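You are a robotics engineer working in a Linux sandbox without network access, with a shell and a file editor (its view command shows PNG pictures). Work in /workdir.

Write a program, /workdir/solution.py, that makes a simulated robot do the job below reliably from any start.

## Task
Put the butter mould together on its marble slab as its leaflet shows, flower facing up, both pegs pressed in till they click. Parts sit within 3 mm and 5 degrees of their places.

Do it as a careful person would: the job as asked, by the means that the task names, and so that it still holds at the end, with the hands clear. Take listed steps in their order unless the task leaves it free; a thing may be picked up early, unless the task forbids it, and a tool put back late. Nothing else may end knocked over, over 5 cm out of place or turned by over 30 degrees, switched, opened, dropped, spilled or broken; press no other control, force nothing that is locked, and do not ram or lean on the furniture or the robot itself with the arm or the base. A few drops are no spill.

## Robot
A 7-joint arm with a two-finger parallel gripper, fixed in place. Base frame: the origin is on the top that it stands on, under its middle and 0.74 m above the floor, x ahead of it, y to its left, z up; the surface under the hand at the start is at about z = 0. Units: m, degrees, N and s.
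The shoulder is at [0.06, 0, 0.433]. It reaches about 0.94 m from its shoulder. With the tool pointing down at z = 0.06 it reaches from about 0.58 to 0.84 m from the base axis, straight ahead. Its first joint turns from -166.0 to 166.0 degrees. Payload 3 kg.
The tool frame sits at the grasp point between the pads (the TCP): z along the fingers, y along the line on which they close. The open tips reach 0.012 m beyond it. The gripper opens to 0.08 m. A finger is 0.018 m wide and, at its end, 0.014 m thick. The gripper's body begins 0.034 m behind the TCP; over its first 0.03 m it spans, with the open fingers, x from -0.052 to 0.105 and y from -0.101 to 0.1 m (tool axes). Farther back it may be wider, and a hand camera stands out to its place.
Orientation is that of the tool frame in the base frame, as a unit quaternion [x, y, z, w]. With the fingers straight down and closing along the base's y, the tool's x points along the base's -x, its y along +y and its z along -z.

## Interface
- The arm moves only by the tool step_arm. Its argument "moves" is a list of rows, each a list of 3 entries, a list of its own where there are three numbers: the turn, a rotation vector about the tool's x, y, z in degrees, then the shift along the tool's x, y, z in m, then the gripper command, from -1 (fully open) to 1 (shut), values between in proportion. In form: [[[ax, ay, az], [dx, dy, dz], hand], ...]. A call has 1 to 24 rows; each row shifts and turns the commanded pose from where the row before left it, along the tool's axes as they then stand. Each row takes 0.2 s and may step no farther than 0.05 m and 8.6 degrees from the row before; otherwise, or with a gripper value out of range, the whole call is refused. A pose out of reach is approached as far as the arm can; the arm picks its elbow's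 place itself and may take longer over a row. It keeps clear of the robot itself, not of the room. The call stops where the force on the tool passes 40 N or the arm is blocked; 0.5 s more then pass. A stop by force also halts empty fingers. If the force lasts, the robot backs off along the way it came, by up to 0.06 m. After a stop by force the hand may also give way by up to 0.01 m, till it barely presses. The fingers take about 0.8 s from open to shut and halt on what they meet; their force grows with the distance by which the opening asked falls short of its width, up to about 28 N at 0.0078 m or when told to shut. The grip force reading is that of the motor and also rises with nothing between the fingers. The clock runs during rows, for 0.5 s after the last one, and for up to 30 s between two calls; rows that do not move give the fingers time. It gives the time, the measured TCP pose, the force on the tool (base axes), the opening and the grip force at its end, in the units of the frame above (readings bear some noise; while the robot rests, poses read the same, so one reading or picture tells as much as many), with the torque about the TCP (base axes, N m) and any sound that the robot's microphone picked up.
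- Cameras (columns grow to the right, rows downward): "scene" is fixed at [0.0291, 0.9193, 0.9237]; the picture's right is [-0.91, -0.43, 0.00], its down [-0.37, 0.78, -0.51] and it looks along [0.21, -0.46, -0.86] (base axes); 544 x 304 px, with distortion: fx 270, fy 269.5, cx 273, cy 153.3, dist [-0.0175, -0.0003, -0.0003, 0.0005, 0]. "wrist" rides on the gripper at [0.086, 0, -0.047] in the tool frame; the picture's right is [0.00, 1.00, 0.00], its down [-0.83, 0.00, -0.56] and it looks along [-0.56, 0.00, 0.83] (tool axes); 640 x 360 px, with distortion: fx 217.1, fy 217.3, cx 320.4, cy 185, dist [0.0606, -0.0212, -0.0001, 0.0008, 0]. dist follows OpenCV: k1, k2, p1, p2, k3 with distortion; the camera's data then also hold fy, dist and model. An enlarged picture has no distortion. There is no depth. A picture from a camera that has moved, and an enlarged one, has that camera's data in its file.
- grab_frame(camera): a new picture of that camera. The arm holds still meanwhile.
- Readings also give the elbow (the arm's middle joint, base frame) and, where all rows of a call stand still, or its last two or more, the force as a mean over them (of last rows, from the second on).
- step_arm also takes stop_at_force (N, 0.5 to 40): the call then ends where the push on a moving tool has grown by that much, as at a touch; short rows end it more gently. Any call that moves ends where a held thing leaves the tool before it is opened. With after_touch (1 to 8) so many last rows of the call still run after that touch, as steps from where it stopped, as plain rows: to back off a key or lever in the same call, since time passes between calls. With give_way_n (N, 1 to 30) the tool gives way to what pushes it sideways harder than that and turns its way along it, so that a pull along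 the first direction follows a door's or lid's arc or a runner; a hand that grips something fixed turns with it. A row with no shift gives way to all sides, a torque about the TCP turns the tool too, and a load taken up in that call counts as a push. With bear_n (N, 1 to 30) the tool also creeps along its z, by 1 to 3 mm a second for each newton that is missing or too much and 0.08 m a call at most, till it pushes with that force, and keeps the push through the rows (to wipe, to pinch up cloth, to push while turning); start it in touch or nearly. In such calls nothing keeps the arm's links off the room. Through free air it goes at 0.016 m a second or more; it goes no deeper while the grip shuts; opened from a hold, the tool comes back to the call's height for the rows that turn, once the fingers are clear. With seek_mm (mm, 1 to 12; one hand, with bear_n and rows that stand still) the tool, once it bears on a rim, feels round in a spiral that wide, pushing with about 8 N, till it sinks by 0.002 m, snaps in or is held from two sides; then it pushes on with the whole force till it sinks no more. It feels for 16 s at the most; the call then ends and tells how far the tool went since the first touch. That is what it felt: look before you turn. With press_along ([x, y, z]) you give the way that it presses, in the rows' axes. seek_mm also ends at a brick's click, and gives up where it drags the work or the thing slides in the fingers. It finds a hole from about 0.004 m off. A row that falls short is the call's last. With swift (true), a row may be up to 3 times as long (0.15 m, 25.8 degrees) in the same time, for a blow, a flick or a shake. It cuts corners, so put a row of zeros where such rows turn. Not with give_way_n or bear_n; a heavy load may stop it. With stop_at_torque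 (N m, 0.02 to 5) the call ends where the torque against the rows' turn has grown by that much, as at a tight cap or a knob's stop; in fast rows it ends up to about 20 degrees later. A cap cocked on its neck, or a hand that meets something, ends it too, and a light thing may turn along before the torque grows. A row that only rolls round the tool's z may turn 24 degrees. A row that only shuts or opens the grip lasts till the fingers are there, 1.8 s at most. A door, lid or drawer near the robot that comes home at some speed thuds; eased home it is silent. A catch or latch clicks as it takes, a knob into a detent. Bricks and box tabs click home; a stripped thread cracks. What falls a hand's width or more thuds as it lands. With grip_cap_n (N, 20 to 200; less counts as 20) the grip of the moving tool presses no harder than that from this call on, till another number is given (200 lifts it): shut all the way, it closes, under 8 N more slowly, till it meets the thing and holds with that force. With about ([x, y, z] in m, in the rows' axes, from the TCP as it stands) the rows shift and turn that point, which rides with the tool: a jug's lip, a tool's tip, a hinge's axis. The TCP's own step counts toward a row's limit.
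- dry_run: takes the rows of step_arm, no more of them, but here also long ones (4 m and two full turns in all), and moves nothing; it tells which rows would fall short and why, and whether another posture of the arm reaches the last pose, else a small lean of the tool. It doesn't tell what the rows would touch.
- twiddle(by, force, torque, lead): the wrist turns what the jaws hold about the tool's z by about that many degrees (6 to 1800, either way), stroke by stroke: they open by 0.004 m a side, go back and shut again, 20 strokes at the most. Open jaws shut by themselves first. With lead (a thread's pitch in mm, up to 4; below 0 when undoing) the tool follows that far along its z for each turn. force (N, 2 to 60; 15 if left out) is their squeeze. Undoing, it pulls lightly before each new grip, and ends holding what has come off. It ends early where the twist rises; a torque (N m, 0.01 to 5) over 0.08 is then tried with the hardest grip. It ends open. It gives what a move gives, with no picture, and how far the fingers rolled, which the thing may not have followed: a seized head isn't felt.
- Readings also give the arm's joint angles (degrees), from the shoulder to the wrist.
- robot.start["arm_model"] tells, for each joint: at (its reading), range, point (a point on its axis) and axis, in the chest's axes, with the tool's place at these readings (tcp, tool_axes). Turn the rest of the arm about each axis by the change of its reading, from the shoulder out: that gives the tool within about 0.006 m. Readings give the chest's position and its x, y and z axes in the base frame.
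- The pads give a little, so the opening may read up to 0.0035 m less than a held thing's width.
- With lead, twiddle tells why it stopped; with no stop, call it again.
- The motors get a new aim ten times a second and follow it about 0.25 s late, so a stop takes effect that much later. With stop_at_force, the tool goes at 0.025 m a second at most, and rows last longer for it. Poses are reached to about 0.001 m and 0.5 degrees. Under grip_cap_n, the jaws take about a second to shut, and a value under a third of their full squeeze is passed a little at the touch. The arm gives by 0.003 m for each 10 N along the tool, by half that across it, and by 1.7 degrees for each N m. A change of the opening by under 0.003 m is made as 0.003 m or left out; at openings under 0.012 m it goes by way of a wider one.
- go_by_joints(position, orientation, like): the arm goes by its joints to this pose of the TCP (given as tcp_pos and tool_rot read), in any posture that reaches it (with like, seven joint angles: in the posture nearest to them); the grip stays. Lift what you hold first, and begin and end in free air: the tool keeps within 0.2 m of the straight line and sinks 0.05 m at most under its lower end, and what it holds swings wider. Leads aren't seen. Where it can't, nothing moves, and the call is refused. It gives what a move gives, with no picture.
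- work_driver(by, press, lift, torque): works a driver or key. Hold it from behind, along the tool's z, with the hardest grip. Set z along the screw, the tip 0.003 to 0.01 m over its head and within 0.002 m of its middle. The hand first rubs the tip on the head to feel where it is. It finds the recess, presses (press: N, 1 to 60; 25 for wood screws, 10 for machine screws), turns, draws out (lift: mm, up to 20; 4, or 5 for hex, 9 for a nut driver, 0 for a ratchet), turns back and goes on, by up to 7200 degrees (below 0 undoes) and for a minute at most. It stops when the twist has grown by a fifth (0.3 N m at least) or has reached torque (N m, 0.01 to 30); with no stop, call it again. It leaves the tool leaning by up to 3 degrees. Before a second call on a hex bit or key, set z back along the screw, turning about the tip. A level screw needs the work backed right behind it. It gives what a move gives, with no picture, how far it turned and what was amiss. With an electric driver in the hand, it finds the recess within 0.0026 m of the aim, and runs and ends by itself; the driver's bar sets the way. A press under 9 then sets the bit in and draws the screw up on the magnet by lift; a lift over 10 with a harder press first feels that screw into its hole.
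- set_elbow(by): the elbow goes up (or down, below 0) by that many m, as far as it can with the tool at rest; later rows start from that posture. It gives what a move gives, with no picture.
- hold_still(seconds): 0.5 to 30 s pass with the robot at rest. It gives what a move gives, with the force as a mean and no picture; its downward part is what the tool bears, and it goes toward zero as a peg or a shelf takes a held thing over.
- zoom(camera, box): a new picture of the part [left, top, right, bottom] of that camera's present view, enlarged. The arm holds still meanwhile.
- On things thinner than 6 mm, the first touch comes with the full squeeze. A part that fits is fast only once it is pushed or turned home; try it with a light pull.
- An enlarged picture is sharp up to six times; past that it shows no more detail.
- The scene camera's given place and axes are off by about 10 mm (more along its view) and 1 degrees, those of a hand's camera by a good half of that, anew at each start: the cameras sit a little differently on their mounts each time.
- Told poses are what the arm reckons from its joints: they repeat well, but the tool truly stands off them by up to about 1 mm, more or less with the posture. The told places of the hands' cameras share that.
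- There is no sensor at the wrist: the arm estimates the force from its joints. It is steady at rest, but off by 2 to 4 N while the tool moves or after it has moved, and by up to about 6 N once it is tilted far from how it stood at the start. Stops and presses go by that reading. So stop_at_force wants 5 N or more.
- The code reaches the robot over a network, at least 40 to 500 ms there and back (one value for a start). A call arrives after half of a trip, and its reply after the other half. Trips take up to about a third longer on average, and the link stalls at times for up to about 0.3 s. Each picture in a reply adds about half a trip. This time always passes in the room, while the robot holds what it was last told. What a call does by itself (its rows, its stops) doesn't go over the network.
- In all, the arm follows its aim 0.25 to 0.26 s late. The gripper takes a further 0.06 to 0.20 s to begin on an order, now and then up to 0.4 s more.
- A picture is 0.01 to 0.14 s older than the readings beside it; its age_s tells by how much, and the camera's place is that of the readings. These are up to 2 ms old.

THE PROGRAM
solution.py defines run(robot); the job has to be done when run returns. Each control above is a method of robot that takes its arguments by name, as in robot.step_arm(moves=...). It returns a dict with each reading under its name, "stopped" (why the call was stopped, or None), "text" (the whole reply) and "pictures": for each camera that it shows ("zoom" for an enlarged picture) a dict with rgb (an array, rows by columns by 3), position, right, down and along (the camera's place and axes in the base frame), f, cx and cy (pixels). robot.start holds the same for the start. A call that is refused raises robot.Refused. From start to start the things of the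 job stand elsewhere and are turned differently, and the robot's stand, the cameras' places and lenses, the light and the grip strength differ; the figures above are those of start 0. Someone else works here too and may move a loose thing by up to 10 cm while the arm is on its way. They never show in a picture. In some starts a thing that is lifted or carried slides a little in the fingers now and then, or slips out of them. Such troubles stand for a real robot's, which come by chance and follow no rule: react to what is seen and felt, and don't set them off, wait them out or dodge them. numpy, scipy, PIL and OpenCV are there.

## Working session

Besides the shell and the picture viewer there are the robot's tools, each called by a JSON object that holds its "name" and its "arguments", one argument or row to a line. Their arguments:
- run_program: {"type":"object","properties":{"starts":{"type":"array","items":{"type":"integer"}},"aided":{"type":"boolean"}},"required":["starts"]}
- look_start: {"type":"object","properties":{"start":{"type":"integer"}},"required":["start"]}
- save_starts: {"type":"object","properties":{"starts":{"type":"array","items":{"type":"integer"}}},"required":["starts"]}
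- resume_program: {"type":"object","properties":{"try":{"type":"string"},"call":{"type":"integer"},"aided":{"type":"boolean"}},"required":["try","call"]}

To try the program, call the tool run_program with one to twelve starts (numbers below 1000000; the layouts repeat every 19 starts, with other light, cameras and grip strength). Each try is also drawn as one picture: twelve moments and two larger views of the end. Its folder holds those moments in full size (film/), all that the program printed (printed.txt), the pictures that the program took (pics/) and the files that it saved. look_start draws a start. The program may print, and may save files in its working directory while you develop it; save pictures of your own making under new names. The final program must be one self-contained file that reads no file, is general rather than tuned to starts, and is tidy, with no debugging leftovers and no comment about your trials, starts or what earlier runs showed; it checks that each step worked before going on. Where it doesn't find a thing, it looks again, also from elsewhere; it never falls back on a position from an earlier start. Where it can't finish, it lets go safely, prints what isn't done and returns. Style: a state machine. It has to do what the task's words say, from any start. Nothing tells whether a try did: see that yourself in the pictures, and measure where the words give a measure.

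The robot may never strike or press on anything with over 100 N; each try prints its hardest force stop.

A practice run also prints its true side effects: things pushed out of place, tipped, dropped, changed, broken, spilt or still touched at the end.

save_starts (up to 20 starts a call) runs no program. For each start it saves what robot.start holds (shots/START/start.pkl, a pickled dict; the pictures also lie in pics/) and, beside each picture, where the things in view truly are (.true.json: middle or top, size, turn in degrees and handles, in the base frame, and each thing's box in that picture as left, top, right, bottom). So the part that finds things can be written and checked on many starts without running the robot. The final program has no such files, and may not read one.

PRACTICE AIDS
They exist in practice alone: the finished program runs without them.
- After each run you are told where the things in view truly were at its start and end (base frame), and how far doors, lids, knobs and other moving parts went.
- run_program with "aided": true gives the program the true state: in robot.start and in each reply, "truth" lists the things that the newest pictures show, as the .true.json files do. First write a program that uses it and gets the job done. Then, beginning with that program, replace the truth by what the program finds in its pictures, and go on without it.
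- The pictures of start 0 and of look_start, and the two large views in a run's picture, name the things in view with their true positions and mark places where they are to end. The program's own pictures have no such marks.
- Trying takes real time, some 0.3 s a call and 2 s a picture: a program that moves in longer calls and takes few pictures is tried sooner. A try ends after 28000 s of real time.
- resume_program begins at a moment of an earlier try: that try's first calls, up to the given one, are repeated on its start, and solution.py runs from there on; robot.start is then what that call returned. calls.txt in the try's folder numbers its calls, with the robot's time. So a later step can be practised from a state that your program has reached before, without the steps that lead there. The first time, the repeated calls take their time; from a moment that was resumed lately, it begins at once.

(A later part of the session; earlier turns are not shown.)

```bash
cd /workdir; ls; ls src dev; wc -l src/*; cat src/a_base.py src/b_shapes.py
```

```text
dev
mont.py
pics
runs
shots
show_true.py
solution.py
src
start0
dev:
bp.py
collect.py
e1.py
e10.py
e11.py
e12.py
e2.py
e3.py
e4.py
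e5.py
e6.py
e7.py
e8.py
e9.py
grid.py
kin0.py
lib0.py
lib1.py
m_rack.py
m_slab.py
meas.py
off.py
rect.py
t1.py
t2.py
t3.py
t4.py
t5.py
t6.py
th_slab.pkl

src:
a_base.py
b_shapes.py
c_arm.py
d_vision.py
e_route.py
  179 src/a_base.py
  246 src/b_shapes.py
  103 src/c_arm.py
  338 src/d_vision.py
   88 src/e_route.py
  954 total
"""Puts the butter mould together on its marble slab, in the order of its leaflet.

Lengths are in mm, angles in degrees, forces in N. A pose is a 4 x 4 matrix. A part's own frame has
its origin in the middle of its foot, x along its length and z up.
"""
import itertools
import math
from dataclasses import dataclass
from functools import cached_property

import cv2
import numpy as np
from scipy.optimize import least_squares
from scipy.spatial import ConvexHull
from scipy.spatial.transform import Rotation

X, Y, Z = np.eye(3)


class Trouble(Exception):
    """A step did not work out; the text says how."""


# ---------------------------------------------------------------------------------------- poses

def shift(x=0., y=0., z=0.):
    pose = np.eye(4)
    pose[:3, 3] = x, y, z
    return pose


def spin(vector):
    """The turn by a rotation vector in degrees."""
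    pose = np.eye(4)
    pose[:3, :3] = cv2.Rodrigues(np.radians(np.asarray(vector, float)))[0]
    return pose


def inverse(pose):
    back = np.eye(4)
    back[:3, :3] = pose[:3, :3].T
    back[:3, 3] = -pose[:3, 3] @ pose[:3, :3]
    return back


def carry(pose, points):
    return np.asarray(points, float) @ pose[:3, :3].T + pose[:3, 3]


def placed(pose, position):
    """The same orientation at another position."""
    pose = pose.copy()
    pose[:3, 3] = position
    return pose


def turn_of(pose):
    return Rotation.from_matrix(pose[:3, :3]).as_rotvec(degrees=True)


def apart(a, b):
    """The distance and the angle between two poses."""
    step = inverse(a) @ b
    return np.linalg.norm(step[:3, 3]), np.linalg.norm(turn_of(step))


def between(a, b, share):
    return placed(a @ spin(share * turn_of(inverse(a) @ b)), a[:3, 3] + share * (b[:3, 3] - a[:3, 3]))


def unit(vectors):
    vectors = np.asarray(vectors, float)
    return vectors / (np.linalg.norm(vectors, axis=-1, keepdims=True) + 1e-12)


def wrapped(angle):
    return (angle + 180) % 360 - 180


def heading(vector):
    return math.degrees(math.atan2(vector[1], vector[0]))


def towards(angle):
    return np.array([math.cos(math.radians(angle)), math.sin(math.radians(angle)), 0.])


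def slant(direction):
    """The angle between a direction and straight up."""
    return math.degrees(math.acos(np.clip(direction[2], -1, 1)))


def swing(start, end):
    """The rotation vector of the shortest turn from one direction to another."""
    axis = np.cross(start, end)
    return unit(axis) * math.degrees(math.atan2(np.linalg.norm(axis), start @ end))


def hand_pose(position, yaw, pitch=0.):
    """Fingers down, camera on the side opposite to the yaw; a positive pitch raises the camera."""
    return shift(*position) @ spin(yaw * Z) @ spin((180 + pitch) * Y)


# ----------------------------------------------------------------------------------- kinematics

SHOULDER = np.array([60., 0., 433.])
UPPER_ARM = np.array([82.5, 0., 316.])
FOREARM = np.array([-82.5, 0., 384.])
WRIST_TO_TCP = np.array([-88., 0., 207.])
JOINT_LOW = np.array([-164., -99., -164., 30., -164., -33., -209.])
JOINT_HIGH = np.array([164., 99., 164., 174., 164., 179., 119.])


def azimuth(position):
    return heading(np.asarray(position)[:2] - SHOULDER[:2])


def turns(axis, angles):
    """A stack of rotation matrices about the y (1) or z (2) axis."""
    c, s = np.cos(np.radians(angles)), np.sin(np.radians(angles))
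    i, j = (axis + 1) % 3, (axis + 2) % 3
    stack = np.zeros(np.shape(angles) + (3, 3))
    stack[..., axis, axis] = 1
    stack[..., i, i], stack[..., i, j], stack[..., j, i], stack[..., j, j] = c, -s, s, c
    return stack


def link_frames(joints):
    """The poses of the forearm, the wrist and the tool for rows of joint angles."""
    def joint(number, axis):
        stack = np.tile(np.eye(4), (len(joints), 1, 1))
        stack[:, :3, :3] = turns(axis, joints[:, number])
        return stack

    upper = shift(*SHOULDER) @ joint(0, 2) @ joint(1, 1) @ joint(2, 2)
    forearm = upper @ shift(*UPPER_ARM) @ joint(3, 1) @ shift(*FOREARM) @ joint(4, 2)
    wrist = forearm @ joint(5, 1)
    return forearm, wrist, wrist @ shift(*WRIST_TO_TCP) @ joint(6, 2)


def postures(pose):
    """Sets of joint angles that reach a tool pose, and how awkward each is (under 1 is easy)."""
    q7 = np.arange(JOINT_LOW[6] + 3, JOINT_HIGH[6] - 2, 2.)
    wrist = pose[:3, :3] @ turns(2, -q7)
    span = pose[:3, 3] - wrist @ WRIST_TO_TCP - SHOULDER
    a, b = np.linalg.norm(UPPER_ARM), np.linalg.norm(FOREARM)
    bend = ((span ** 2).sum(1) - a * a - b * b) / (2 * a * b)
    q4 = np.degrees(np.arccos(np.clip(bend, -1, 1)) + math.acos(UPPER_ARM @ FOREARM / (a * b)))
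    from_forearm = turns(1, -q4) @ UPPER_ARM + FOREARM
    from_wrist = np.einsum('nji,nj->ni', wrist, span)
    sine = -from_wrist[:, 1] / from_forearm[:, 0]
    q5 = np.degrees(np.arcsin(np.clip(sine, -1, 1)))
    q6 = wrapped(np.degrees(np.arctan2(from_forearm[:, 0] * np.cos(np.radians(q5)), from_forearm[:, 2])
                            - np.arctan2(from_wrist[:, 0], from_wrist[:, 2])))
    upper = wrist @ turns(1, -q6) @ turns(2, -q5) @ turns(1, -q4)
    side = np.sign(upper[:, 0, 2] * span[:, 0] + upper[:, 1, 2] * span[:, 1])
    q1 = np.degrees(np.arctan2(side * upper[:, 1, 2], side * upper[:, 0, 2]))
    q2 = side * np.degrees(np.arccos(np.clip(upper[:, 2, 2], -1, 1)))
    q3 = np.degrees(np.arctan2(side * upper[:, 2, 1], -side * upper[:, 2, 0]))
    joints = np.stack([q1, q2, q3, q4, q5, q6, q7], 1)
    room = np.minimum(joints - JOINT_LOW, JOINT_HIGH - joints) / [20, 20, 20, 10, 20, 15, 20]
    elbow_out = np.abs(((upper @ UPPER_ARM) * unit(np.cross(span, Z))).sum(1))
    cost = (2 * np.clip(1 - room, 0, None) ** 2).sum(1) + (elbow_out / 130) ** 2 + (q5 / 80) ** 2
    good = (np.abs(bend) < 1) & (np.abs(sine) < 1) & (room.min(1) > .15) & (elbow_out < 220)
    good &= (upper @ UPPER_ARM)[:, 2] > 0
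    return joints[good], cost[good]


def posture(pose, near=None):
    """The easiest joint angles for a tool pose (None if out of reach) and their awkwardness."""
    joints, cost = postures(pose)
    if near is not None and len(joints):
        step = np.abs(joints - near)[:, 3:].max(1)
        joints, cost = joints[step < 45], cost[step < 45]
    if not len(joints):
        return None, np.inf
    return joints[cost.argmin()], cost.min()




# ---------------------------------------------------------------------------------------- boxes

@dataclass
class Boxes:
    """Boxes in space, each with a pose and three half sizes."""
    poses: np.ndarray
    halves: np.ndarray

    @staticmethod
    def around(corner_sets):
        low = np.array([corners.min(0) for corners in corner_sets])
        high = np.array([corners.max(0) for corners in corner_sets])
        return Boxes(np.array([shift(*middle) for middle in (low + high) / 2]), (high - low) / 2)

    def __add__(self, other):
        return Boxes(np.concatenate([self.poses, other.poses]), np.concatenate([self.halves, other.halves]))

    def moved(self, pose):
        return Boxes(pose @ self.poses, self.halves)

    def planes(self):
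        normals = np.concatenate([self.poses[:, :3, :3], -self.poses[:, :3, :3]], 2).transpose(0, 2, 1)
        depths = np.einsum('nkj,nj->nk', normals, self.poses[:, :3, 3]) + np.tile(self.halves, 2)
        return np.concatenate([normals, -depths[..., None]], 2)

    def clearance(self, carriers, others, limit=30.):
        """For each pose that carries these boxes, the gap to the other boxes, told up to a limit."""
        poses = carriers[:, None] @ self.poses
        extent = (np.abs(poses[..., :3, :3]) * self.halves[:, None]).sum(-1)
        other_extent = (np.abs(others.poses[:, :3, :3]) * others.halves[:, None]).sum(-1)
        near = np.ones(poses.shape[:2] + (len(others.poses),), bool)
        for axis in range(3):
            near &= (np.abs(poses[..., axis, 3, None] - others.poses[:, axis, 3])
                     < extent[..., axis, None] + other_extent[:, axis] + limit)
        carrier, own, other = np.nonzero(near)
        a, b = poses[carrier, own], others.poses[other]
        turn = a[:, :3, :3].transpose(0, 2, 1) @ b[:, :3, :3]
        offset = np.einsum('nji,nj->ni', a[:, :3, :3], b[:, :3, 3] - a[:, :3, 3])
        edges = turn.transpose(0, 2, 1)
        axes = np.concatenate([np.broadcast_to(np.eye(3), edges.shape), edges]
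                              + [unit(np.cross(axis, edges) + 1e-6) for axis in (X, Y, Z)], 1)
        gap = (np.abs(axes @ offset[..., None]) - np.abs(axes) @ self.halves[own, :, None]
               - np.abs(axes @ turn) @ others.halves[other, :, None])
        least = np.full(len(carriers), limit)
        np.minimum.at(least, carrier, gap[..., 0].max(1, initial=-np.inf))
        return least


def block(x, y, z, chamfer=0.):
    """The corners of a box with a chamfered top; x and y are half widths or spans."""
    x, y = (sorted(span) if np.ndim(span) else (-span, span) for span in (x, y))
    levels = (0, z[0]), (0, z[1] - chamfer), (chamfer, z[1])
    return np.array([(a, b, height) for inset, height in levels
                     for a in (x[0] + inset, x[1] - inset) for b in (y[0] + inset, y[1] - inset)], float)


def lathe(*profile, x=0., y=0.):
    """The corners of a round, convex body with this profile of (radius, height)."""
    return np.array([radius * towards(angle) + (x, y, height)
                     for radius, height in profile for angle in range(9, 360, 18)])


def mirrored(*bodies, axis=X):
    return [corners * (1 - flip * axis) for corners in bodies for flip in (0, 2)]


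# --------------------------------------------------------------------------------------- shapes

def grid(*spans):
    return np.array(list(itertools.product(*spans)), float)


def spaced(points, count):
    """An even choice of at most so many points."""
    return points[np.random.default_rng(0).permutation(len(points))[:count]]


class Shape:
    """A kind of thing: convex bodies, the lines drawn on them, and how it may be taken and put."""

    def __init__(self, name, colour, bodies, drawing=(), symmetry=2, pinches=(), hover=0., drops=(0.,)):
        self.name, self.colour, self.pinches, self.hover, self.drops = name, colour, pinches, hover, drops
        self.round = symmetry > 2
        self.symmetries = np.array([spin(360 / symmetry * i * Z) for i in range(symmetry)])
        self.corners = np.concatenate(bodies)
        self.boxes = Boxes.around(bodies)
        hulls = [ConvexHull(corners) for corners in bodies]
        self.planes = [np.unique(hull.equations.round(6), axis=0) for hull in hulls]
        self.size = np.ptp(self.corners, axis=0)
        self.sample_volume()
        self.sample_edges(hulls, drawing)

    def depth(self, points):
        """How far points are outside the shape; inside it is below 0."""
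        return np.min([(points @ planes[:, :3].T + planes[:, 3]).max(-1) for planes in self.planes], 0)

    def sample_volume(self):
        rind = max(4., self.size.max() / 25)
        low, high = self.corners.min(0) - 2.5 * rind, self.corners.max(0) + 2.5 * rind
        points = np.random.default_rng(0).uniform(low, high, (12000, 3))
        depth = self.depth(points)
        self.centre = (self.symmetries @ np.append(points[depth < 0].mean(0), 1)).mean(0)[:3]
        self.core = points[depth < -1][:100]
        self.rind = points[(depth > rind) & (depth < 2.5 * rind)][:140]

    def sample_edges(self, hulls, drawing):
        """Points along all edges. A sharp edge shows as a line, any other only as a silhouette."""
        lines = [(loop[i - 1], loop[i], Z, Z, (True, False, 0)) for loop in drawing for i in range(len(loop))]
        for hull in hulls:
            turned = len(hull.points) > 24
            for face, neighbours in enumerate(hull.neighbors):
                for other in neighbours[neighbours > face]:
                    normals = hull.equations[[face, other], :3]
                    fold = normals[0] @ normals[1]
                    if fold < .9999:
                        ends = hull.points[np.intersect1d(hull.simplices[face], hull.simplices[other])]
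                        lines.append((*ends, *normals, (fold < .4 or not turned, True, turned)))
        start, end, first, second, kind = np.array(lines, float).transpose(1, 0, 2)
        self.pitch = max(.8, self.size.max() / 200)
        counts = np.maximum(1, np.linalg.norm(end - start, axis=1) / self.pitch).astype(int)
        line = np.repeat(np.arange(len(lines)), counts)
        share = np.concatenate([(np.arange(count) + .5) / count for count in counts])
        points = start[line] + share[:, None] * (end - start)[line]
        along, first, second = unit(end - start)[line], first[line], second[line]
        sharp, folded, turned = kind[line].T > 0
        buried = sum(self.depth(points + .15 * (a * first + b * np.cross(along, first))) < 0
                     for a, b, _ in map(towards, np.arange(22.5, 360, 45)))
        keep = (buried < 8) & ~(sharp & folded & (np.abs(buried - 4) <= turned))
        self.points, self.along, self.sharp = points[keep], along[keep], sharp[keep]
        self.normals = np.stack([first, second], 1)[keep]
        self.rank = np.arange(keep.sum()) * .618034 % 1

    @cached_property
    def stances(self):
        """The poses in which it rests on a level top at the origin, the upright one first."""
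        planes = np.unique(ConvexHull(self.corners).equations.round(5), axis=0)
        ups, poses = [], []
        for plane in planes[planes[:, 2].argsort()]:
            up = -plane[:3]
            pose = spin(swing(up, Z) if up[2] > -.999 else 180 * X)
            pose[:3, 3] = -(pose[:3, :3] @ self.centre) * (1, 1, 0) - plane[3] * Z
            under = carry(inverse(pose), [.4 * towards(angle) for angle in range(0, 360, 90)])
            alike = [abs(up[2] - other[2]) < .02 if self.round else (self.symmetries[:, :3, :3] @ up @ other).max() > .98
                     for other in ups]
            if (under @ planes[:, :3].T + planes[:, 3]).max() < .02 and not any(alike):
                ups.append(up)
                poses.append(pose)
        return poses


@dataclass
class Pinch:
    """A way of taking a part: the line on which the jaws close, the width there, the places for the TCP."""
    axis: np.ndarray
    width: float
    places: np.ndarray


def disc(radius, x, y, z):
    return lathe((radius, z), x=x, y=y)


def all_round(width, heights):
    return [Pinch(towards(angle), width, grid([0], [0], heights)) for angle in range(0, 180, 30)]


def both_ways(*values):
    return sorted({sign * value for value in values for sign in (1, -1)})


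SLAB = Shape(
    'slab', 'white',
    [block(110, 65, (0, 16)), block(54.4, 27.5, (16, 20)), *mirrored(block(110, (40.3, 65), (16, 24), 1), axis=Y),
     *mirrored(block((100.4, 110), 40.3, (16, 24), 1), block((54.4, 100.4), 27.5, (16, 24), 1))],
    mirrored(disc(4.4, 82, 0, 24)))
PRINT = Shape(
    'flower print', 'wood', [block(54, 27, (0, 14))],
    [disc(4.2, 0, 0, 14), *(disc(3.85, *11.1 * towards(angle)[:2], 14) for angle in range(0, 360, 45)),
     *(disc(3.6, x, y, 14) for x in both_ways(24.4, 32.9, 41.4) for y in (-5.75, 5.75)),
     grid((-49.7, 49.7), (-22.7, 22.7), [14])[[0, 1, 3, 2]]],
    pinches=[Pinch(Y, 54, grid(both_ways(0, 15, 30, 42), [0], (-3, 7, 14, 17.5, 19.5))),
             Pinch(Z, 14, grid(both_ways(0, 20, 42), both_ways(0, 15), [7]))],
    hover=20, drops=(0, 2))
LONG_BOARD = Shape(
    'long board', 'wood',
    [block(54.6, 6, (0, 78), 1),
     *mirrored(block((54.6, 65.4), (-2, 6), (0, 78)), block((65.4, 100), 6, (0, 68)),
               block((65.4, 72.6), 6, (68, 78), 1), block((91.4, 100), 6, (68, 78), 1))],
    symmetry=1,
    pinches=[Pinch(Y, 12, np.concatenate([grid(both_ways(0, 15, 30, 42), [0], (12, 66)),
                                          grid(both_ways(86), [0], (12, 39, 58))])),
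             Pinch(Z, 78, grid(both_ways(0, 20, 40), both_ways(0, 8, 11), [39]))],
    hover=30)
SHORT_BOARD = Shape(
    'short board', 'wood', [block(31.5, 5, (0, 70), 1.2)],
    pinches=[Pinch(Y, 10, grid(both_ways(0, 10, 20), [0], (12, 35, 58, 64))),
             Pinch(X, 63, grid([0], both_ways(0, 9, 12), (12, 35, 58))),
             Pinch(Z, 70, grid(both_ways(0, 20), both_ways(0, 9, 12), [35]))],
    hover=80)
YOKE = Shape(
    'yoke', 'wood', [block(53.75, 9, (12, 28)), *mirrored(block((40.2, 53.75), 9, (0, 12)))],
    [disc(4.5, 0, 0, 28)],
    pinches=[Pinch(Y, 18, grid(both_ways(0, 15, 30, 44), [0], (14, 22, 28, 31, 34))),
             Pinch(Z, 16, grid(both_ways(0, 24), both_ways(0, 5, 8), [20]))],
    hover=32, drops=(0, 3, 6))
PEG = Shape(
    'peg', 'wood',
    [lathe((2.5, 0), (4, 1.5), (4, 84)), lathe((9, 84), (9, 96)), lathe((9, 96), (10.5, 99), (10.5, 102.5), (8.5, 105))],
    symmetry=12, pinches=all_round(18, [89]), hover=94, drops=(9, 12, 16))
PLUNGER = Shape(
    'plunger', 'wood',
    [block(54, 27, (0, 14)), lathe((12, 14), (9, 27)), lathe((9, 27), (9, 56)),
     lathe((9, 56), (13, 65), (13, 89), (10, 92))],
    pinches=all_round(26, (76, 80)), hover=72)
TRAY = Shape('tray', 'blue', [block(115, 95, (0, 6), 1)])
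RAILS = Shape('rails', 'blue', mirrored(block(100, (7, 11), (0, 10)), axis=Y))
HOLDER = Shape('peg holder', 'blue', [lathe((8.5, 0), (8.5, 25))])
LEAFLET = Shape('leaflet', 'white', [np.concatenate([grid((-210, 210), (-96, 96), [0]), grid((-210, 210), [0], [265])])])
LEAFLET.boxes = Boxes(np.array([shift(0, 48 * side, 132) @ spin(20 * side * X) for side in (1, -1)]),
                      np.array([(210, 3, 141)] * 2, float))

# The steps of the leaflet: the parts of each step and their places on the slab.
STEPS = [
    (PRINT, [shift(0, 0, 20)]),
    (LONG_BOARD, [half @ shift(0, 33.9, 16) for half in SLAB.symmetries]),
    (SHORT_BOARD, [half @ shift(60, 0, 24) @ spin(90 * Z) for half in SLAB.symmetries]),
    (YOKE, [half @ shift(82, 0, 72) @ spin(90 * Z) for half in SLAB.symmetries]),
    (PEG, [half @ shift(82, 0, 16) for half in SLAB.symmetries]),
    (PLUNGER, [shift(0, 0, 34)]),
]


@dataclass(eq=False)
class Thing:
    shape: Shape
    pose: np.ndarray

    @property
    def centre(self):
        return carry(self.pose, self.shape.centre)

    @property
    def boxes(self):
        return self.shape.boxes.moved(self.pose)
```

```bash
cd /workdir; cat src/c_arm.py src/e_route.py
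```

```text
# ------------------------------------------------------------------------------------------ arm

CAMERA_IN_TOOL = shift(86, 0, -47.7) @ spin(-34.2 * Y) @ spin(90 * Z)
FULL_OPENING = 80.
PALM = Boxes.around([block(30, 102, (-100, -34)), block((-52, 60), 30, (-100, -34)),
                     block((60, 105), 28, (-80, -34)), block(50, 50, (-160, -100))])
WRIST_BOXES = Boxes.around([block((-140, 55), 62, (-60, 60))])
FOREARM_BOXES = Boxes.around([block(60, 125, (-260, 55))])
FIXED = Boxes.around([block(1500, 1500, (-50, 0)), block((-200, 150), (-120, 220), (70, 100)),
                      block((-95, 130), 75, (100, 240)), block((-10, 130), 70, (240, 500)),
                      block((-185, -115), (135, 205), (100, 1200))])


def fingers(opening):
    inner = opening / 2
    return Boxes.around(mirrored(block(9, (inner, inner + 14), (-8, 12)),
                                 block(10.5, (inner + 2, inner + 26), (-34, -8)), axis=Y))


def camera_pose(picture):
    pose = shift(*np.multiply(picture['position'], 1e3))
    pose[:3, :3] = Rotation.from_matrix(np.transpose([picture[axis] for axis in ('right', 'down', 'along')])).as_matrix()
    return pose


class Slipped(Trouble):
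    """The part has left the fingers."""


class Arm:
    """Moves the tool and keeps track of the pose that it was last told to take."""

    def __init__(self, robot):
        self.robot, self.offset, self.command, self.loaded = robot, np.zeros(3), -1., False
        self.read(robot.start)
        self.aim = self.pose

    def read(self, reading):
        self.pose = shift(*np.multiply(reading['tcp_pos'], 1e3) + self.offset)
        self.pose[:3, :3] = Rotation.from_quat(reading['tool_rot']).as_matrix()
        self.joints = np.array(reading['joint angles'], float)
        self.opening = reading['gripper_width'] * 1e3
        self.force = np.array(reading.get('mean force') or reading['force'], float)
        self.heard = str(reading.get('heard') or '')
        self.stopped = reading['stopped'] or next((key for key in reading if 'out of reach' in key), '')
        if self.stopped:
            self.aim = self.pose
        if self.loaded and ('left the tool' in self.stopped or self.opening < 5):
            self.loaded = False
            raise Slipped('the part slipped out of the fingers')

    def tie(self, tool):
        """Takes the pose that a picture tells for the tool as the frame of all readings."""
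        change = tool[:3, 3] - self.pose[:3, 3]
        self.offset = self.offset + change
        self.pose, self.aim = shift(*change) @ self.pose, shift(*change) @ self.aim

    def rows(self, poses, pace, turn):
        rows, here = [], self.aim
        for goal in poses:
            start, (far, angle) = here, apart(here, goal)
            count = max(1, math.ceil(far / pace), math.ceil(angle / turn))
            for i in range(count):
                there = between(start, goal, (i + 1) / count)
                step = inverse(here) @ there
                rows.append([turn_of(step).tolist(), (step[:3, 3] / 1e3).tolist(), self.command])
                here = there
        return rows

    def follow(self, poses, pace=45., **options):
        """Goes through these poses in straight lines; tells whether it got to the last."""
        rows = self.rows(poses, pace, 8.4)
        for first in range(0, len(rows), 24):
            self.read(self.robot.step_arm(moves=rows[first:first + 24], **options))
            if self.stopped:
                return False
        self.aim = poses[-1]
        if not options:
            self.aim = between(self.aim, self.pose, .3)
        return True

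    def reaches(self, poses):
        """Whether the robot itself finds this way clear and in reach."""
        stride = math.ceil(len(poses) / 24)
        return 'fall short' not in self.robot.dry_run(moves=self.rows(poses[::-stride][::-1], 4000, 360))['text']

    def take_posture(self, joints):
        pose = self.aim
        try:
            self.read(self.robot.go_by_joints(
                position=((pose[:3, 3] - self.offset) / 1e3).tolist(),
                orientation=Rotation.from_matrix(pose[:3, :3]).as_quat().tolist(), like=joints.tolist()))
        except self.robot.Refused:
            pass

    def set_jaws(self, opening):
        self.command = float(np.clip(1 - 2 * opening / FULL_OPENING, -1, 1))
        self.read(self.robot.step_arm(moves=[[[0, 0, 0], [0, 0, 0], self.command]]))

    def rest(self):
        self.read(self.robot.hold_still(seconds=.5))


# --------------------------------------------------------------------------------------- routes

MARGIN = 22.


def arm_clearance(joints, hand, obstacles):
    forearm, wrist, tool = link_frames(joints)
    return np.min([FOREARM_BOXES.clearance(forearm, obstacles), WRIST_BOXES.clearance(wrist, obstacles),
                   hand.clearance(tool, obstacles)], 0)


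def lifted(pose, joints, hand, obstacles):
    """The lowest pose straight above this one at which the hand is well clear, with its posture."""
    poses = np.array([shift(z=rise) @ pose for rise in range(0, 170, 10)])
    room = hand.clearance(poses, obstacles, MARGIN + 2)
    best = pose, joints, room[0]
    for higher, gap in zip(poses[1:], room[1:]):
        joints, _ = posture(higher, joints)
        if joints is None or best[2] > MARGIN:
            break
        if gap > best[2] + 1:
            best = higher, joints, gap
    return best[:2]


def raised(pose, joints, height):
    """An easy posture above a pose, with the TCP at least so high."""
    outward = towards(azimuth(pose[:3, 3]))
    choices = []
    for away in (0, 40, -40, 80, -80, 120, -120, 170):
        found, cost = posture(shift(*away * outward + max(0, height - pose[2, 3]) * Z) @ pose, joints)
        choices.append((cost + abs(away) / 80, found))
    cost, found = min(choices, key=lambda choice: choice[0])
    return joints if found is None else found


def route(start, joints, goal, hand, obstacles, pace):
    """The poses of a low, clear way from one pose of the tool to another, and the posture at its end."""
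    first, last = posture(start, joints)[0], posture(goal)[0]
    if last is None:
        raise Trouble('a pose is out of reach')
    leave, first = lifted(start, joints if first is None else first, hand, obstacles)
    arrive, last = lifted(goal, last, hand, obstacles)
    for height in (0, 150, 190, 230, 280, 340, 420):
        up, down = raised(leave, first, height), raised(arrive, last, height)
        middle = (up + down) / 2
        halfway = link_frames(middle[None])[2][0]
        drawn_in = placed(halfway, SHOULDER * (1, 1, 0) + 330 * towards(azimuth(halfway[:3, 3])) + height * Z)
        for vias in ([], [up, down], [up, raised(drawn_in, middle, height), down])[bool(height):1 + 2 * bool(height)]:
            legs = list(itertools.pairwise([first, *vias, last]))
            dense = np.concatenate([np.linspace(a, b, 2 + int(np.abs(b - a).max() / 2)) for a, b in legs])
            room = arm_clearance(dense, hand, obstacles)
            gone = np.cumsum(np.linalg.norm(np.diff(link_frames(dense)[2][:, :3, 3], axis=0, prepend=[leave[:3, 3]]), axis=1))
            needed = np.minimum(room[0] + .2 * gone, room[-1] + .2 * (gone[-1] - gone))
            if (room >= np.minimum(MARGIN, needed - 2)).all():
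                return [leave, *(pose for a, b in legs for pose in leg_poses(a, b, pace)), goal], last
    raise Trouble('there is no clear way for the arm')


def leg_poses(start, end, pace):
    """The poses of the tool, a row apart, while the joints turn evenly from one posture to another."""
    poses = link_frames(np.linspace(start, end, 9))[2]
    effort = 8 * max(max(far / pace, angle / 8.4) for far, angle in map(apart, poses, poses[1:]))
    return link_frames(np.linspace(start, end, 1 + math.ceil(effort * 1.05 - .2)))[2][1:]


def viewpoints(target, distances, hand, obstacles):
    """Poses from which the hand's camera sees a place from different sides, one for each distance."""
    chosen, sights = [], []
    for distance in distances:
        poses = []
        for yaw, pitch in itertools.product(range(0, 360, 30), (0, 15, 30)):
            camera = hand_pose((0, 0, 0), yaw, pitch) @ CAMERA_IN_TOOL
            poses.append(hand_pose(target - distance * camera[:3, 2] - camera[:3, 3], yaw, pitch))
        choices = []
        for pose, room in zip(poses, hand.clearance(np.array(poses), obstacles, 40)):
            joints, cost = posture(pose)
            if room >= 40 and cost < 2.5 and arm_clearance(joints[None], hand, obstacles)[0] > MARGIN:
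                sight = np.append((pose @ CAMERA_IN_TOOL)[:3, 2], .35 * pose[:3, 1])
                novelty = min((np.linalg.norm(sight - other) for other in sights), default=0)
                choices.append((novelty - .15 * cost, joints[6], pose, sight))
        if choices:
            _, roll, pose, sight = max(choices, key=lambda choice: choice[0])
            chosen.append((roll, pose))
            sights.append(sight)
    return [pose for _, pose in sorted(chosen, key=lambda choice: choice[0])]
```

```bash
cd /workdir; cat src/d_vision.py
```

```text
# ------------------------------------------------------------------------------------- pictures

def ramp(values, low, high):
    return np.clip((values - low) / (high - low), 0, 1)


def sampled(image, pixels, method=cv2.INTER_LINEAR):
    """The values of an image at an array of pixel positions."""
    flat = pixels.reshape(-1, 2).astype(np.float32)
    rows = np.concatenate([flat, np.zeros((-len(flat) % 1000 or 1000, 2), np.float32)]).reshape(-1, 1000, 2)
    values = cv2.remap(image, rows, None, method, borderMode=cv2.BORDER_REPLICATE)
    return values.reshape(-1, *image.shape[2:])[:len(flat)].reshape(pixels.shape[:-1] + image.shape[2:])


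def hidden(points, lens, bodies):
    """Which points are hidden from the lens by convex bodies, given as stacks of planes."""
    covered = np.zeros(len(points), bool)
    for planes in bodies:
        at_point = np.moveaxis(planes[..., :3] @ points.T, -1, 0) + planes[..., 3] + .08
        at_lens = planes[..., :3] @ lens + planes[..., 3] + .08
        crossing = at_point / np.where(at_point == at_lens, 1e-9, at_point - at_lens)
        enters = np.where(at_point > 0, np.where(at_lens < 0, crossing, 1), 0).max(-1)
        leaves = np.where(at_lens > 0, np.where(at_point < 0, crossing, 0), 1).min(-1)
        covered |= (enters < leaves).any(1)
    return covered


GAMMA = 1.
HUES = {'wood': (-58, 50), 'green': (-148, 28), 'blue': (122, 38)}


class Eye:
    """What is learnt about the hand's camera: where it truly sits in its told frame, and its colour cast."""

    def __init__(self):
        self.mount, self.cast = np.eye(4), np.zeros(3, np.float32)


class View:
    """A picture of the hand's camera."""

    def __init__(self, picture, opening, eye):
        self.image = cv2.GaussianBlur(picture['rgb'].astype(np.float32), (0, 0), .7)
        self.told, self.eye = camera_pose(picture), eye
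        self.tool = self.told @ inverse(CAMERA_IN_TOOL)
        self.focal = np.array([picture['f'], picture.get('fy', picture['f'])])
        self.middle = np.array([picture['cx'], picture['cy']])
        self.distortion = picture.get('dist', np.zeros(5))
        self.size = np.array(self.image.shape[1::-1])
        self.fingers = fingers(opening).moved(self.tool)
        self.fingers.halves[:, 0] += 1.5
        self.spreads = {}

    @property
    def camera(self):
        return self.told @ self.eye.mount

    def project(self, points):
        """The pixel positions of points; those outside the field of view land far off the picture."""
        local = carry(inverse(self.camera), points)
        x, y = np.moveaxis(local[..., :2] / np.maximum(local[..., 2:], 1e-3), -1, 0)
        k1, k2, p1, p2, k3 = self.distortion
        r = np.minimum(x * x + y * y, 3.3)
        radial = 1 + r * (k1 + r * (k2 + r * k3))
        bent = np.stack([x * radial + 2 * p1 * x * y + p2 * (r + 2 * x * x),
                         y * radial + 2 * p2 * x * y + p1 * (r + 2 * y * y)], -1)
        return np.where(r[..., None] < 3.3, self.focal * bent + self.middle, -1e4)

    def shows(self, pixels, border=3):
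        return ((pixels >= border) & (pixels < self.size - 1 - border)).all(-1)

    def sharpness(self, point):
        """Pixels for each mm at a point."""
        return self.focal[0] / np.linalg.norm(point - self.camera[:3, 3])

    def colour(self, kind):
        """How well each pixel fits a kind of surface, from 0 to 1, and how far that can be trusted."""
        light = np.log(self.image + 6) - self.eye.cast
        red, blue = light[..., 0] - light[..., 1], light[..., 2] - light[..., 1]
        chroma, hue = np.hypot(red, blue), np.degrees(np.arctan2(blue, red))
        if kind == 'white':
            return ramp(chroma, .2, .13) * ramp(light[..., 1], 3.4, 3.8), self.unblocked
        middle, width = HUES[kind]
        glare = ramp(chroma, .14, .08) * ramp(self.image.max(2), 190, 220)
        return (ramp(chroma, .06, .13) * ramp(np.abs(wrapped(hue - middle)), width + 6, width - 6),
                self.unblocked * (1 - .9 * glare))

    @cached_property
    def unblocked(self):
        """Which pixels are free of the fingers."""
        free = np.ones(self.image.shape[:2], np.float32)
        for pose, half in zip(self.fingers.poses, self.fingers.halves):
            pixels = self.project(carry(pose, (half + 1) * grid(*[np.linspace(-1, 1, 5)] * 3)))
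            pixels = pixels[pixels[:, 0] > -1e4].astype(np.int32)
            if len(pixels):
                cv2.fillConvexPoly(free, cv2.convexHull(pixels), 0)
        return free

    @cached_property
    def gradients(self):
        scale = 1 / 8 / (self.image.mean(2, keepdims=True) + 25)
        return np.concatenate([cv2.Sobel(self.image, -1, *order) * scale for order in ((1, 0), (0, 1))], 2)

    def spread_edges(self, radius):
        """Maps of how near an edge is, for eight directions."""
        radius = min((1, 2, 3, 5, 8), key=lambda step: abs(step - radius))
        if radius not in self.spreads:
            maps = []
            for x, y, _ in map(towards, np.arange(8) * 22.5):
                across, along = (np.linalg.norm(a * self.gradients[..., :3] + b * self.gradients[..., 3:], axis=2)
                                 for a, b in ((x, y), (-y, x)))
                strength = np.maximum(0, across - 2 * along - .008)
                strength = cv2.dilate(strength / (strength + .03), np.ones((radius | 1,) * 2))
                maps.append(cv2.GaussianBlur(strength, (0, 0), .6 * radius))
            self.spreads[radius] = (255 * np.array(maps)).astype(np.uint8)
        return self.spreads[radius]

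    def outline(self, things, others, spacing):
        """Points on the edges of these things that the picture shows, and the edges' normals in it."""
        lens, points, normals = self.camera[:3, 3], [], []
        for thing in things:
            shape, own_lens = thing.shape, carry(inverse(thing.pose), lens)
            facing = np.einsum('nkj,nj->nk', shape.normals, unit(own_lens - shape.points))
            index = np.flatnonzero(np.where(shape.sharp, facing.max(1) > .03, facing.prod(1) < 0))
            here = carry(thing.pose, shape.points[index])
            pixels = self.project(here)
            step = self.project(here + shape.pitch * shape.along[index] @ thing.pose[:3, :3].T) - pixels
            keep = np.flatnonzero(self.shows(pixels, 5) & (shape.rank[index] * spacing < np.linalg.norm(step, axis=1)))
            keep = keep[~hidden(shape.points[index[keep]], own_lens, (planes[None] for planes in shape.planes))]
            blockers = sum((other.boxes for other in (*things, *others) if other is not thing), self.fingers)
            keep = keep[~hidden(here[keep], lens, [blockers.planes()])]
            points.append(here[keep])
            normals.append(unit(step[keep, ::-1] * (-1, 1)))
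        return np.concatenate(points), np.concatenate(normals)

    def nearest_edges(self, pixels, normals, reach):
        """How far along its normal each pixel is from a fitting edge, and that edge's contrast."""
        steps = np.arange(-math.ceil(reach) - 1, math.ceil(reach) + 1.1, .5)
        tangents = normals[:, ::-1] * (-1, 1)
        places = (pixels[:, None, None] + steps[:, None, None] * normals[:, None, None]
                  + np.array([-2., 0, 2])[:, None] * tangents[:, None, None])
        profiles = sampled(self.image, places, cv2.INTER_CUBIC).mean(2)
        contrast = np.linalg.norm(profiles[:, 3:-1] - profiles[:, 1:-3], axis=2) / (profiles[:, 2:-2].mean(2) + 25)
        light = np.maximum(profiles, 0) ** GAMMA
        slope = np.linalg.norm(light[:, 2:] - light[:, :-2], axis=2)
        before, at, after, steps = slope[:, :-2], slope[:, 1:-1], slope[:, 2:], steps[2:-2]
        merit = (at > before) * (at >= after) * (contrast > .012) * np.sqrt(contrast) * np.exp(-1.4 * (steps / reach) ** 2)
        best = np.arange(len(pixels)), merit.argmax(1)
        nudge = .25 * (before - after)[best] / np.minimum((before - 2 * at + after)[best], -1e-9)
        found = merit[best] > 0
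        return np.where(found, steps[best[1]] + nudge, 0), found * contrast[best]


# ------------------------------------------------------------------------------ fitting of poses

def twisted(twists):
    """The poses for rows of a shift and a rotation vector."""
    poses = np.tile(np.eye(4), np.shape(twists)[:-1] + (1, 1))
    poses[..., :3, :3] = Rotation.from_rotvec(twists[..., 3:], degrees=True).as_matrix()
    poses[..., :3, 3] = twists[..., :3]
    return poses


def twist_slopes(frame, points, slopes):
    """How a twist in a frame changes values that grow by these slopes as the points move."""
    local = slopes @ frame[:3, :3]
    return np.hstack([local, np.radians(np.cross(carry(inverse(frame), points), local))])


@dataclass
class Fit:
    """The motion that makes things fit the pictures, and how well they then fit."""
    motion: np.ndarray
    support: float
    evidence: float
    doubt: np.ndarray
    mount: np.ndarray


MOUNT_DOUBT = np.array([8, 8, 12, 1, 1, 1.])
VIEW_DOUBT = np.array([.4, .4, .4, .06, .06, .06])


def refine(things, views, others, frame, doubt, motion=np.eye(4), reaches=(4, 2.5, 1.5), calibrate=False):
    """Draws the edges of things, as one rigid body, onto the edges in the pictures.

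    The unknowns are twists: one of the things in the given frame, one of the camera on its mount
    and a small one for the told place of each picture.
    """
    start = inverse(frame) @ motion @ frame
    state = np.concatenate([start[:3, 3], turn_of(start), np.zeros(6 + 6 * len(views))])
    prior = np.concatenate([doubt, MOUNT_DOUBT if calibrate else np.full(6, 1e-3), *[VIEW_DOUBT] * len(views)]) ** -2.
    for reach in reaches:
        motion = frame @ twisted(state[:6]) @ inverse(frame)
        moved = [Thing(thing.shape, motion @ thing.pose) for thing in things]
        slopes, misses, contrasts = [], [], []
        for i, view in enumerate(views):
            own = slice(12 + 6 * i, 18 + 6 * i)
            points, normals = view.outline(moved, others, 5)
            seen = carry(view.camera @ inverse(twisted(state[6:12] + state[own])) @ inverse(view.camera), points)
            pixels = view.project(seen)
            miss, contrast = view.nearest_edges(pixels, normals, reach)
            slope = np.stack([((view.project(seen + .01 * axis) - pixels) * normals).sum(1) for axis in (X, Y, Z)], 1) * 100
            rows = np.zeros((len(points), len(state)))
            rows[:, :6] = twist_slopes(placed(frame, (motion @ frame)[:3, 3]), points, slope)
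            rows[:, 6:12] = rows[:, own] = -twist_slopes(view.camera, points, slope)
            slopes.append(rows), misses.append(miss), contrasts.append(contrast)
        slopes, misses, contrasts = map(np.concatenate, (slopes, misses, contrasts))
        step = np.zeros(len(state))
        for width in np.geomspace(.6 * reach, max(.5, .25 * reach), 5):
            weights = np.sqrt(ramp(contrasts, 0, .08)) / (1 + ((slopes @ step - misses) / width) ** 2) ** 2 / 1.5
            normal = slopes.T @ (slopes * weights[:, None]) + np.diag(prior)
            step = np.linalg.solve(normal, slopes.T @ (weights * misses) - prior * state)
        state += step
    hits = ramp(contrasts, .012, .03) * ramp(np.abs(slopes @ step - misses), 1.2, .6)
    return Fit(frame @ twisted(state[:6]) @ inverse(frame), hits.sum() / (len(hits) + 5), (hits - .45).sum(),
               np.sqrt(np.diag(np.linalg.inv(normal))[:6]), twisted(state[6:12]))


def search(things, views, others, frame, doubt, count=3):
    """The most promising motions of things within twice the doubt about their pose."""
    centre = things[0].centre
    lever = np.array([1, 1, 1, *[math.radians(things[0].shape.size.max() / 3)] * 3])
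    outlines = []
    for view in views:
        points, normals = view.outline(things, others, 4)
        choice = spaced(np.arange(len(points)), 360 // len(views))
        directions = np.round(np.degrees(np.arctan2(*normals[choice].T[::-1])) / 22.5).astype(int) % 8
        outlines.append((view, points[choice], directions))
    random = np.random.default_rng(0)
    twists, spread = np.zeros((1, 6)), 2 * doubt
    for number in (1500, 100, 40):
        twists = (twists[:, None] + random.uniform(-1, 1, (number, 6)) * spread * (np.arange(number) > 0)[:, None]).reshape(-1, 6)
        grain = np.sort(spread * lever)[-3:].mean() * 1.6 / number ** (1 / 3)
        motions = frame @ twisted(twists) @ inverse(frame)
        scores = -.003 * ((twists / doubt) ** 2).sum(1)
        for view, points, directions in outlines:
            pixels = view.project(points @ motions[:, :3, :3].transpose(0, 2, 1) + motions[:, None, :3, 3])
            columns, rows = np.moveaxis(np.clip(pixels.round(), 0, view.size - 1).astype(int), -1, 0)
            near = view.spread_edges(grain * view.sharpness(centre))[directions, rows, columns] * view.shows(pixels)
            scores += near.sum(1) / 255 / max(30, sum(len(outline[1]) for outline in outlines))
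        best = []
        while len(best) < 8 and scores.max() > -1:
            best.append(twists[scores.argmax()])
            scores[np.linalg.norm((twists - best[-1]) * lever, axis=1) < max(2., 1.5 * grain)] = -1
        twists, spread = np.array(best), spread / 3.5
    return frame @ twisted(twists[:count]) @ inverse(frame)


def locate(things, views, others, frame, doubt):
    """The best fit of things whose pose is known only roughly."""
    starts = [np.eye(4), *search(things, views, others, frame, doubt)]
    return max((refine(things, views, others, frame, doubt, start) for start in starts), key=lambda fit: fit.evidence)


def first_mount(slab, views, others):
    """A first estimate of the camera's mount and the slab's pose, from the slab's place in each picture alone."""
    frame, doubt = shift(*slab.centre), np.array([12, 12, 7, .6, .6, 3])
    fits = [locate([slab], [view], others, frame, doubt) for view in views]
    marks = carry(slab.pose, grid((-100, 100), (-60, 60), [24]))
    seen = [carry(inverse(view.camera) @ fit.motion, marks) for view, fit in zip(views, fits)]

    def motion(state):
        return frame @ shift(*state[:2], -slab.pose[2, 3]) @ spin(state[2] * Z) @ inverse(frame)

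    def misses(state):
        return np.concatenate([state[3:] / MOUNT_DOUBT] + [
            fit.support ** 2 * (carry(view.camera @ twisted(state[3:]), own) - carry(motion(state), marks)).ravel()
            for view, fit, own in zip(views, fits, seen)])

    state = least_squares(misses, np.zeros(9), loss='soft_l1').x
    return twisted(state[3:]), motion(state) @ slab.pose


# ---------------------------------------------------------------------------- finding of things

class Hull:
    """A grid of the cells of space that have a given colour in all pictures that show them."""

    def __init__(self, views, colour, low, high, cell):
        self.low, self.cell = np.array(low, float), cell
        self.points = np.stack(np.meshgrid(*(np.arange(a, b, cell) for a, b in zip(low, high)), indexing='ij'), -1)
        agreeing, seeing = np.zeros((2,) + self.points.shape[:3], np.float32)
        for view in views:
            pixels = view.project(self.points)
            fits, trust = view.colour(colour)
            weight = sampled(trust, pixels) * view.shows(pixels, 0)
            agreeing += weight * sampled(cv2.dilate(fits, np.ones((3, 3))), pixels)
            seeing += weight
        self.filled = ramp(agreeing / (seeing + 1e-3), .55, .95) * ramp(seeing, 1, 2)
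        self.filled[self.points[..., 2] < 0] = 0

    def remove(self, thing, margin=5.):
        near = np.linalg.norm(self.points - thing.centre, axis=-1) < np.linalg.norm(thing.shape.size)
        near &= self.filled > 0
        self.filled[near] *= thing.shape.depth(carry(inverse(thing.pose), self.points[near])) > margin

    def guesses(self, shape, rests, count):
        """The likeliest poses of a shape that rests in one of the given ways, each with its score."""
        margin = int(np.linalg.norm(shape.size) * .8 / self.cell) + 5
        filled = np.pad(self.filled, margin)
        strides = np.array(filled.strides) // filled.itemsize
        found = []
        for rest in rests:
            height = carry(rest, shape.centre)[2]
            level = int(round((height - self.low[2]) / self.cell))
            cells = np.argwhere(cv2.dilate(self.filled[..., min(level, self.filled.shape[2] - 1)], np.ones((3, 3))) > .5)
            cells = np.column_stack([cells, np.full(len(cells), level)])
            index = (cells + margin) @ strides
            upright = abs(rest[2, 2]) > .99
            for yaw in range(0, 1 if upright and shape.round else 180 if upright else 360, 6) if len(cells) else ():
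                pose = spin(yaw * Z) @ rest
                inside, outside = (filled.ravel()[index[:, None] + np.round(
                    (carry(pose, points) - level * self.cell * Z - self.low * Z) / self.cell).astype(int) @ strides].mean(1)
                    for points in (shape.core, shape.rind))
                scores = inside ** 2 - .7 * outside
                for i in np.argsort(-scores)[:40]:
                    found.append((scores[i], shift(*(self.low + self.cell * cells[i])[:2]) @ pose))
        chosen = []
        for score, pose in sorted(found, key=lambda guess: -guess[0]):
            if len(chosen) < count and score > .15 and all(differs(shape, pose, other, 14) for _, other in chosen):
                chosen.append((score, pose))
        return chosen


def misfit(shape, pose, other):
    """How far two poses of a shape are apart, as a distance and an angle, allowing for its symmetry."""
    distance = np.linalg.norm(carry(pose, shape.centre) - carry(other, shape.centre))
    if shape.round:
        return distance, slant((inverse(other) @ pose)[:3, 2])
    cosines = (np.trace((inverse(other) @ pose @ shape.symmetries)[:, :3, :3], axis1=1, axis2=2) - 1) / 2
    return distance, math.degrees(math.acos(min(1., cosines.max())))


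def differs(shape, pose, other, by):
    return max(misfit(shape, pose, other)) > by
```

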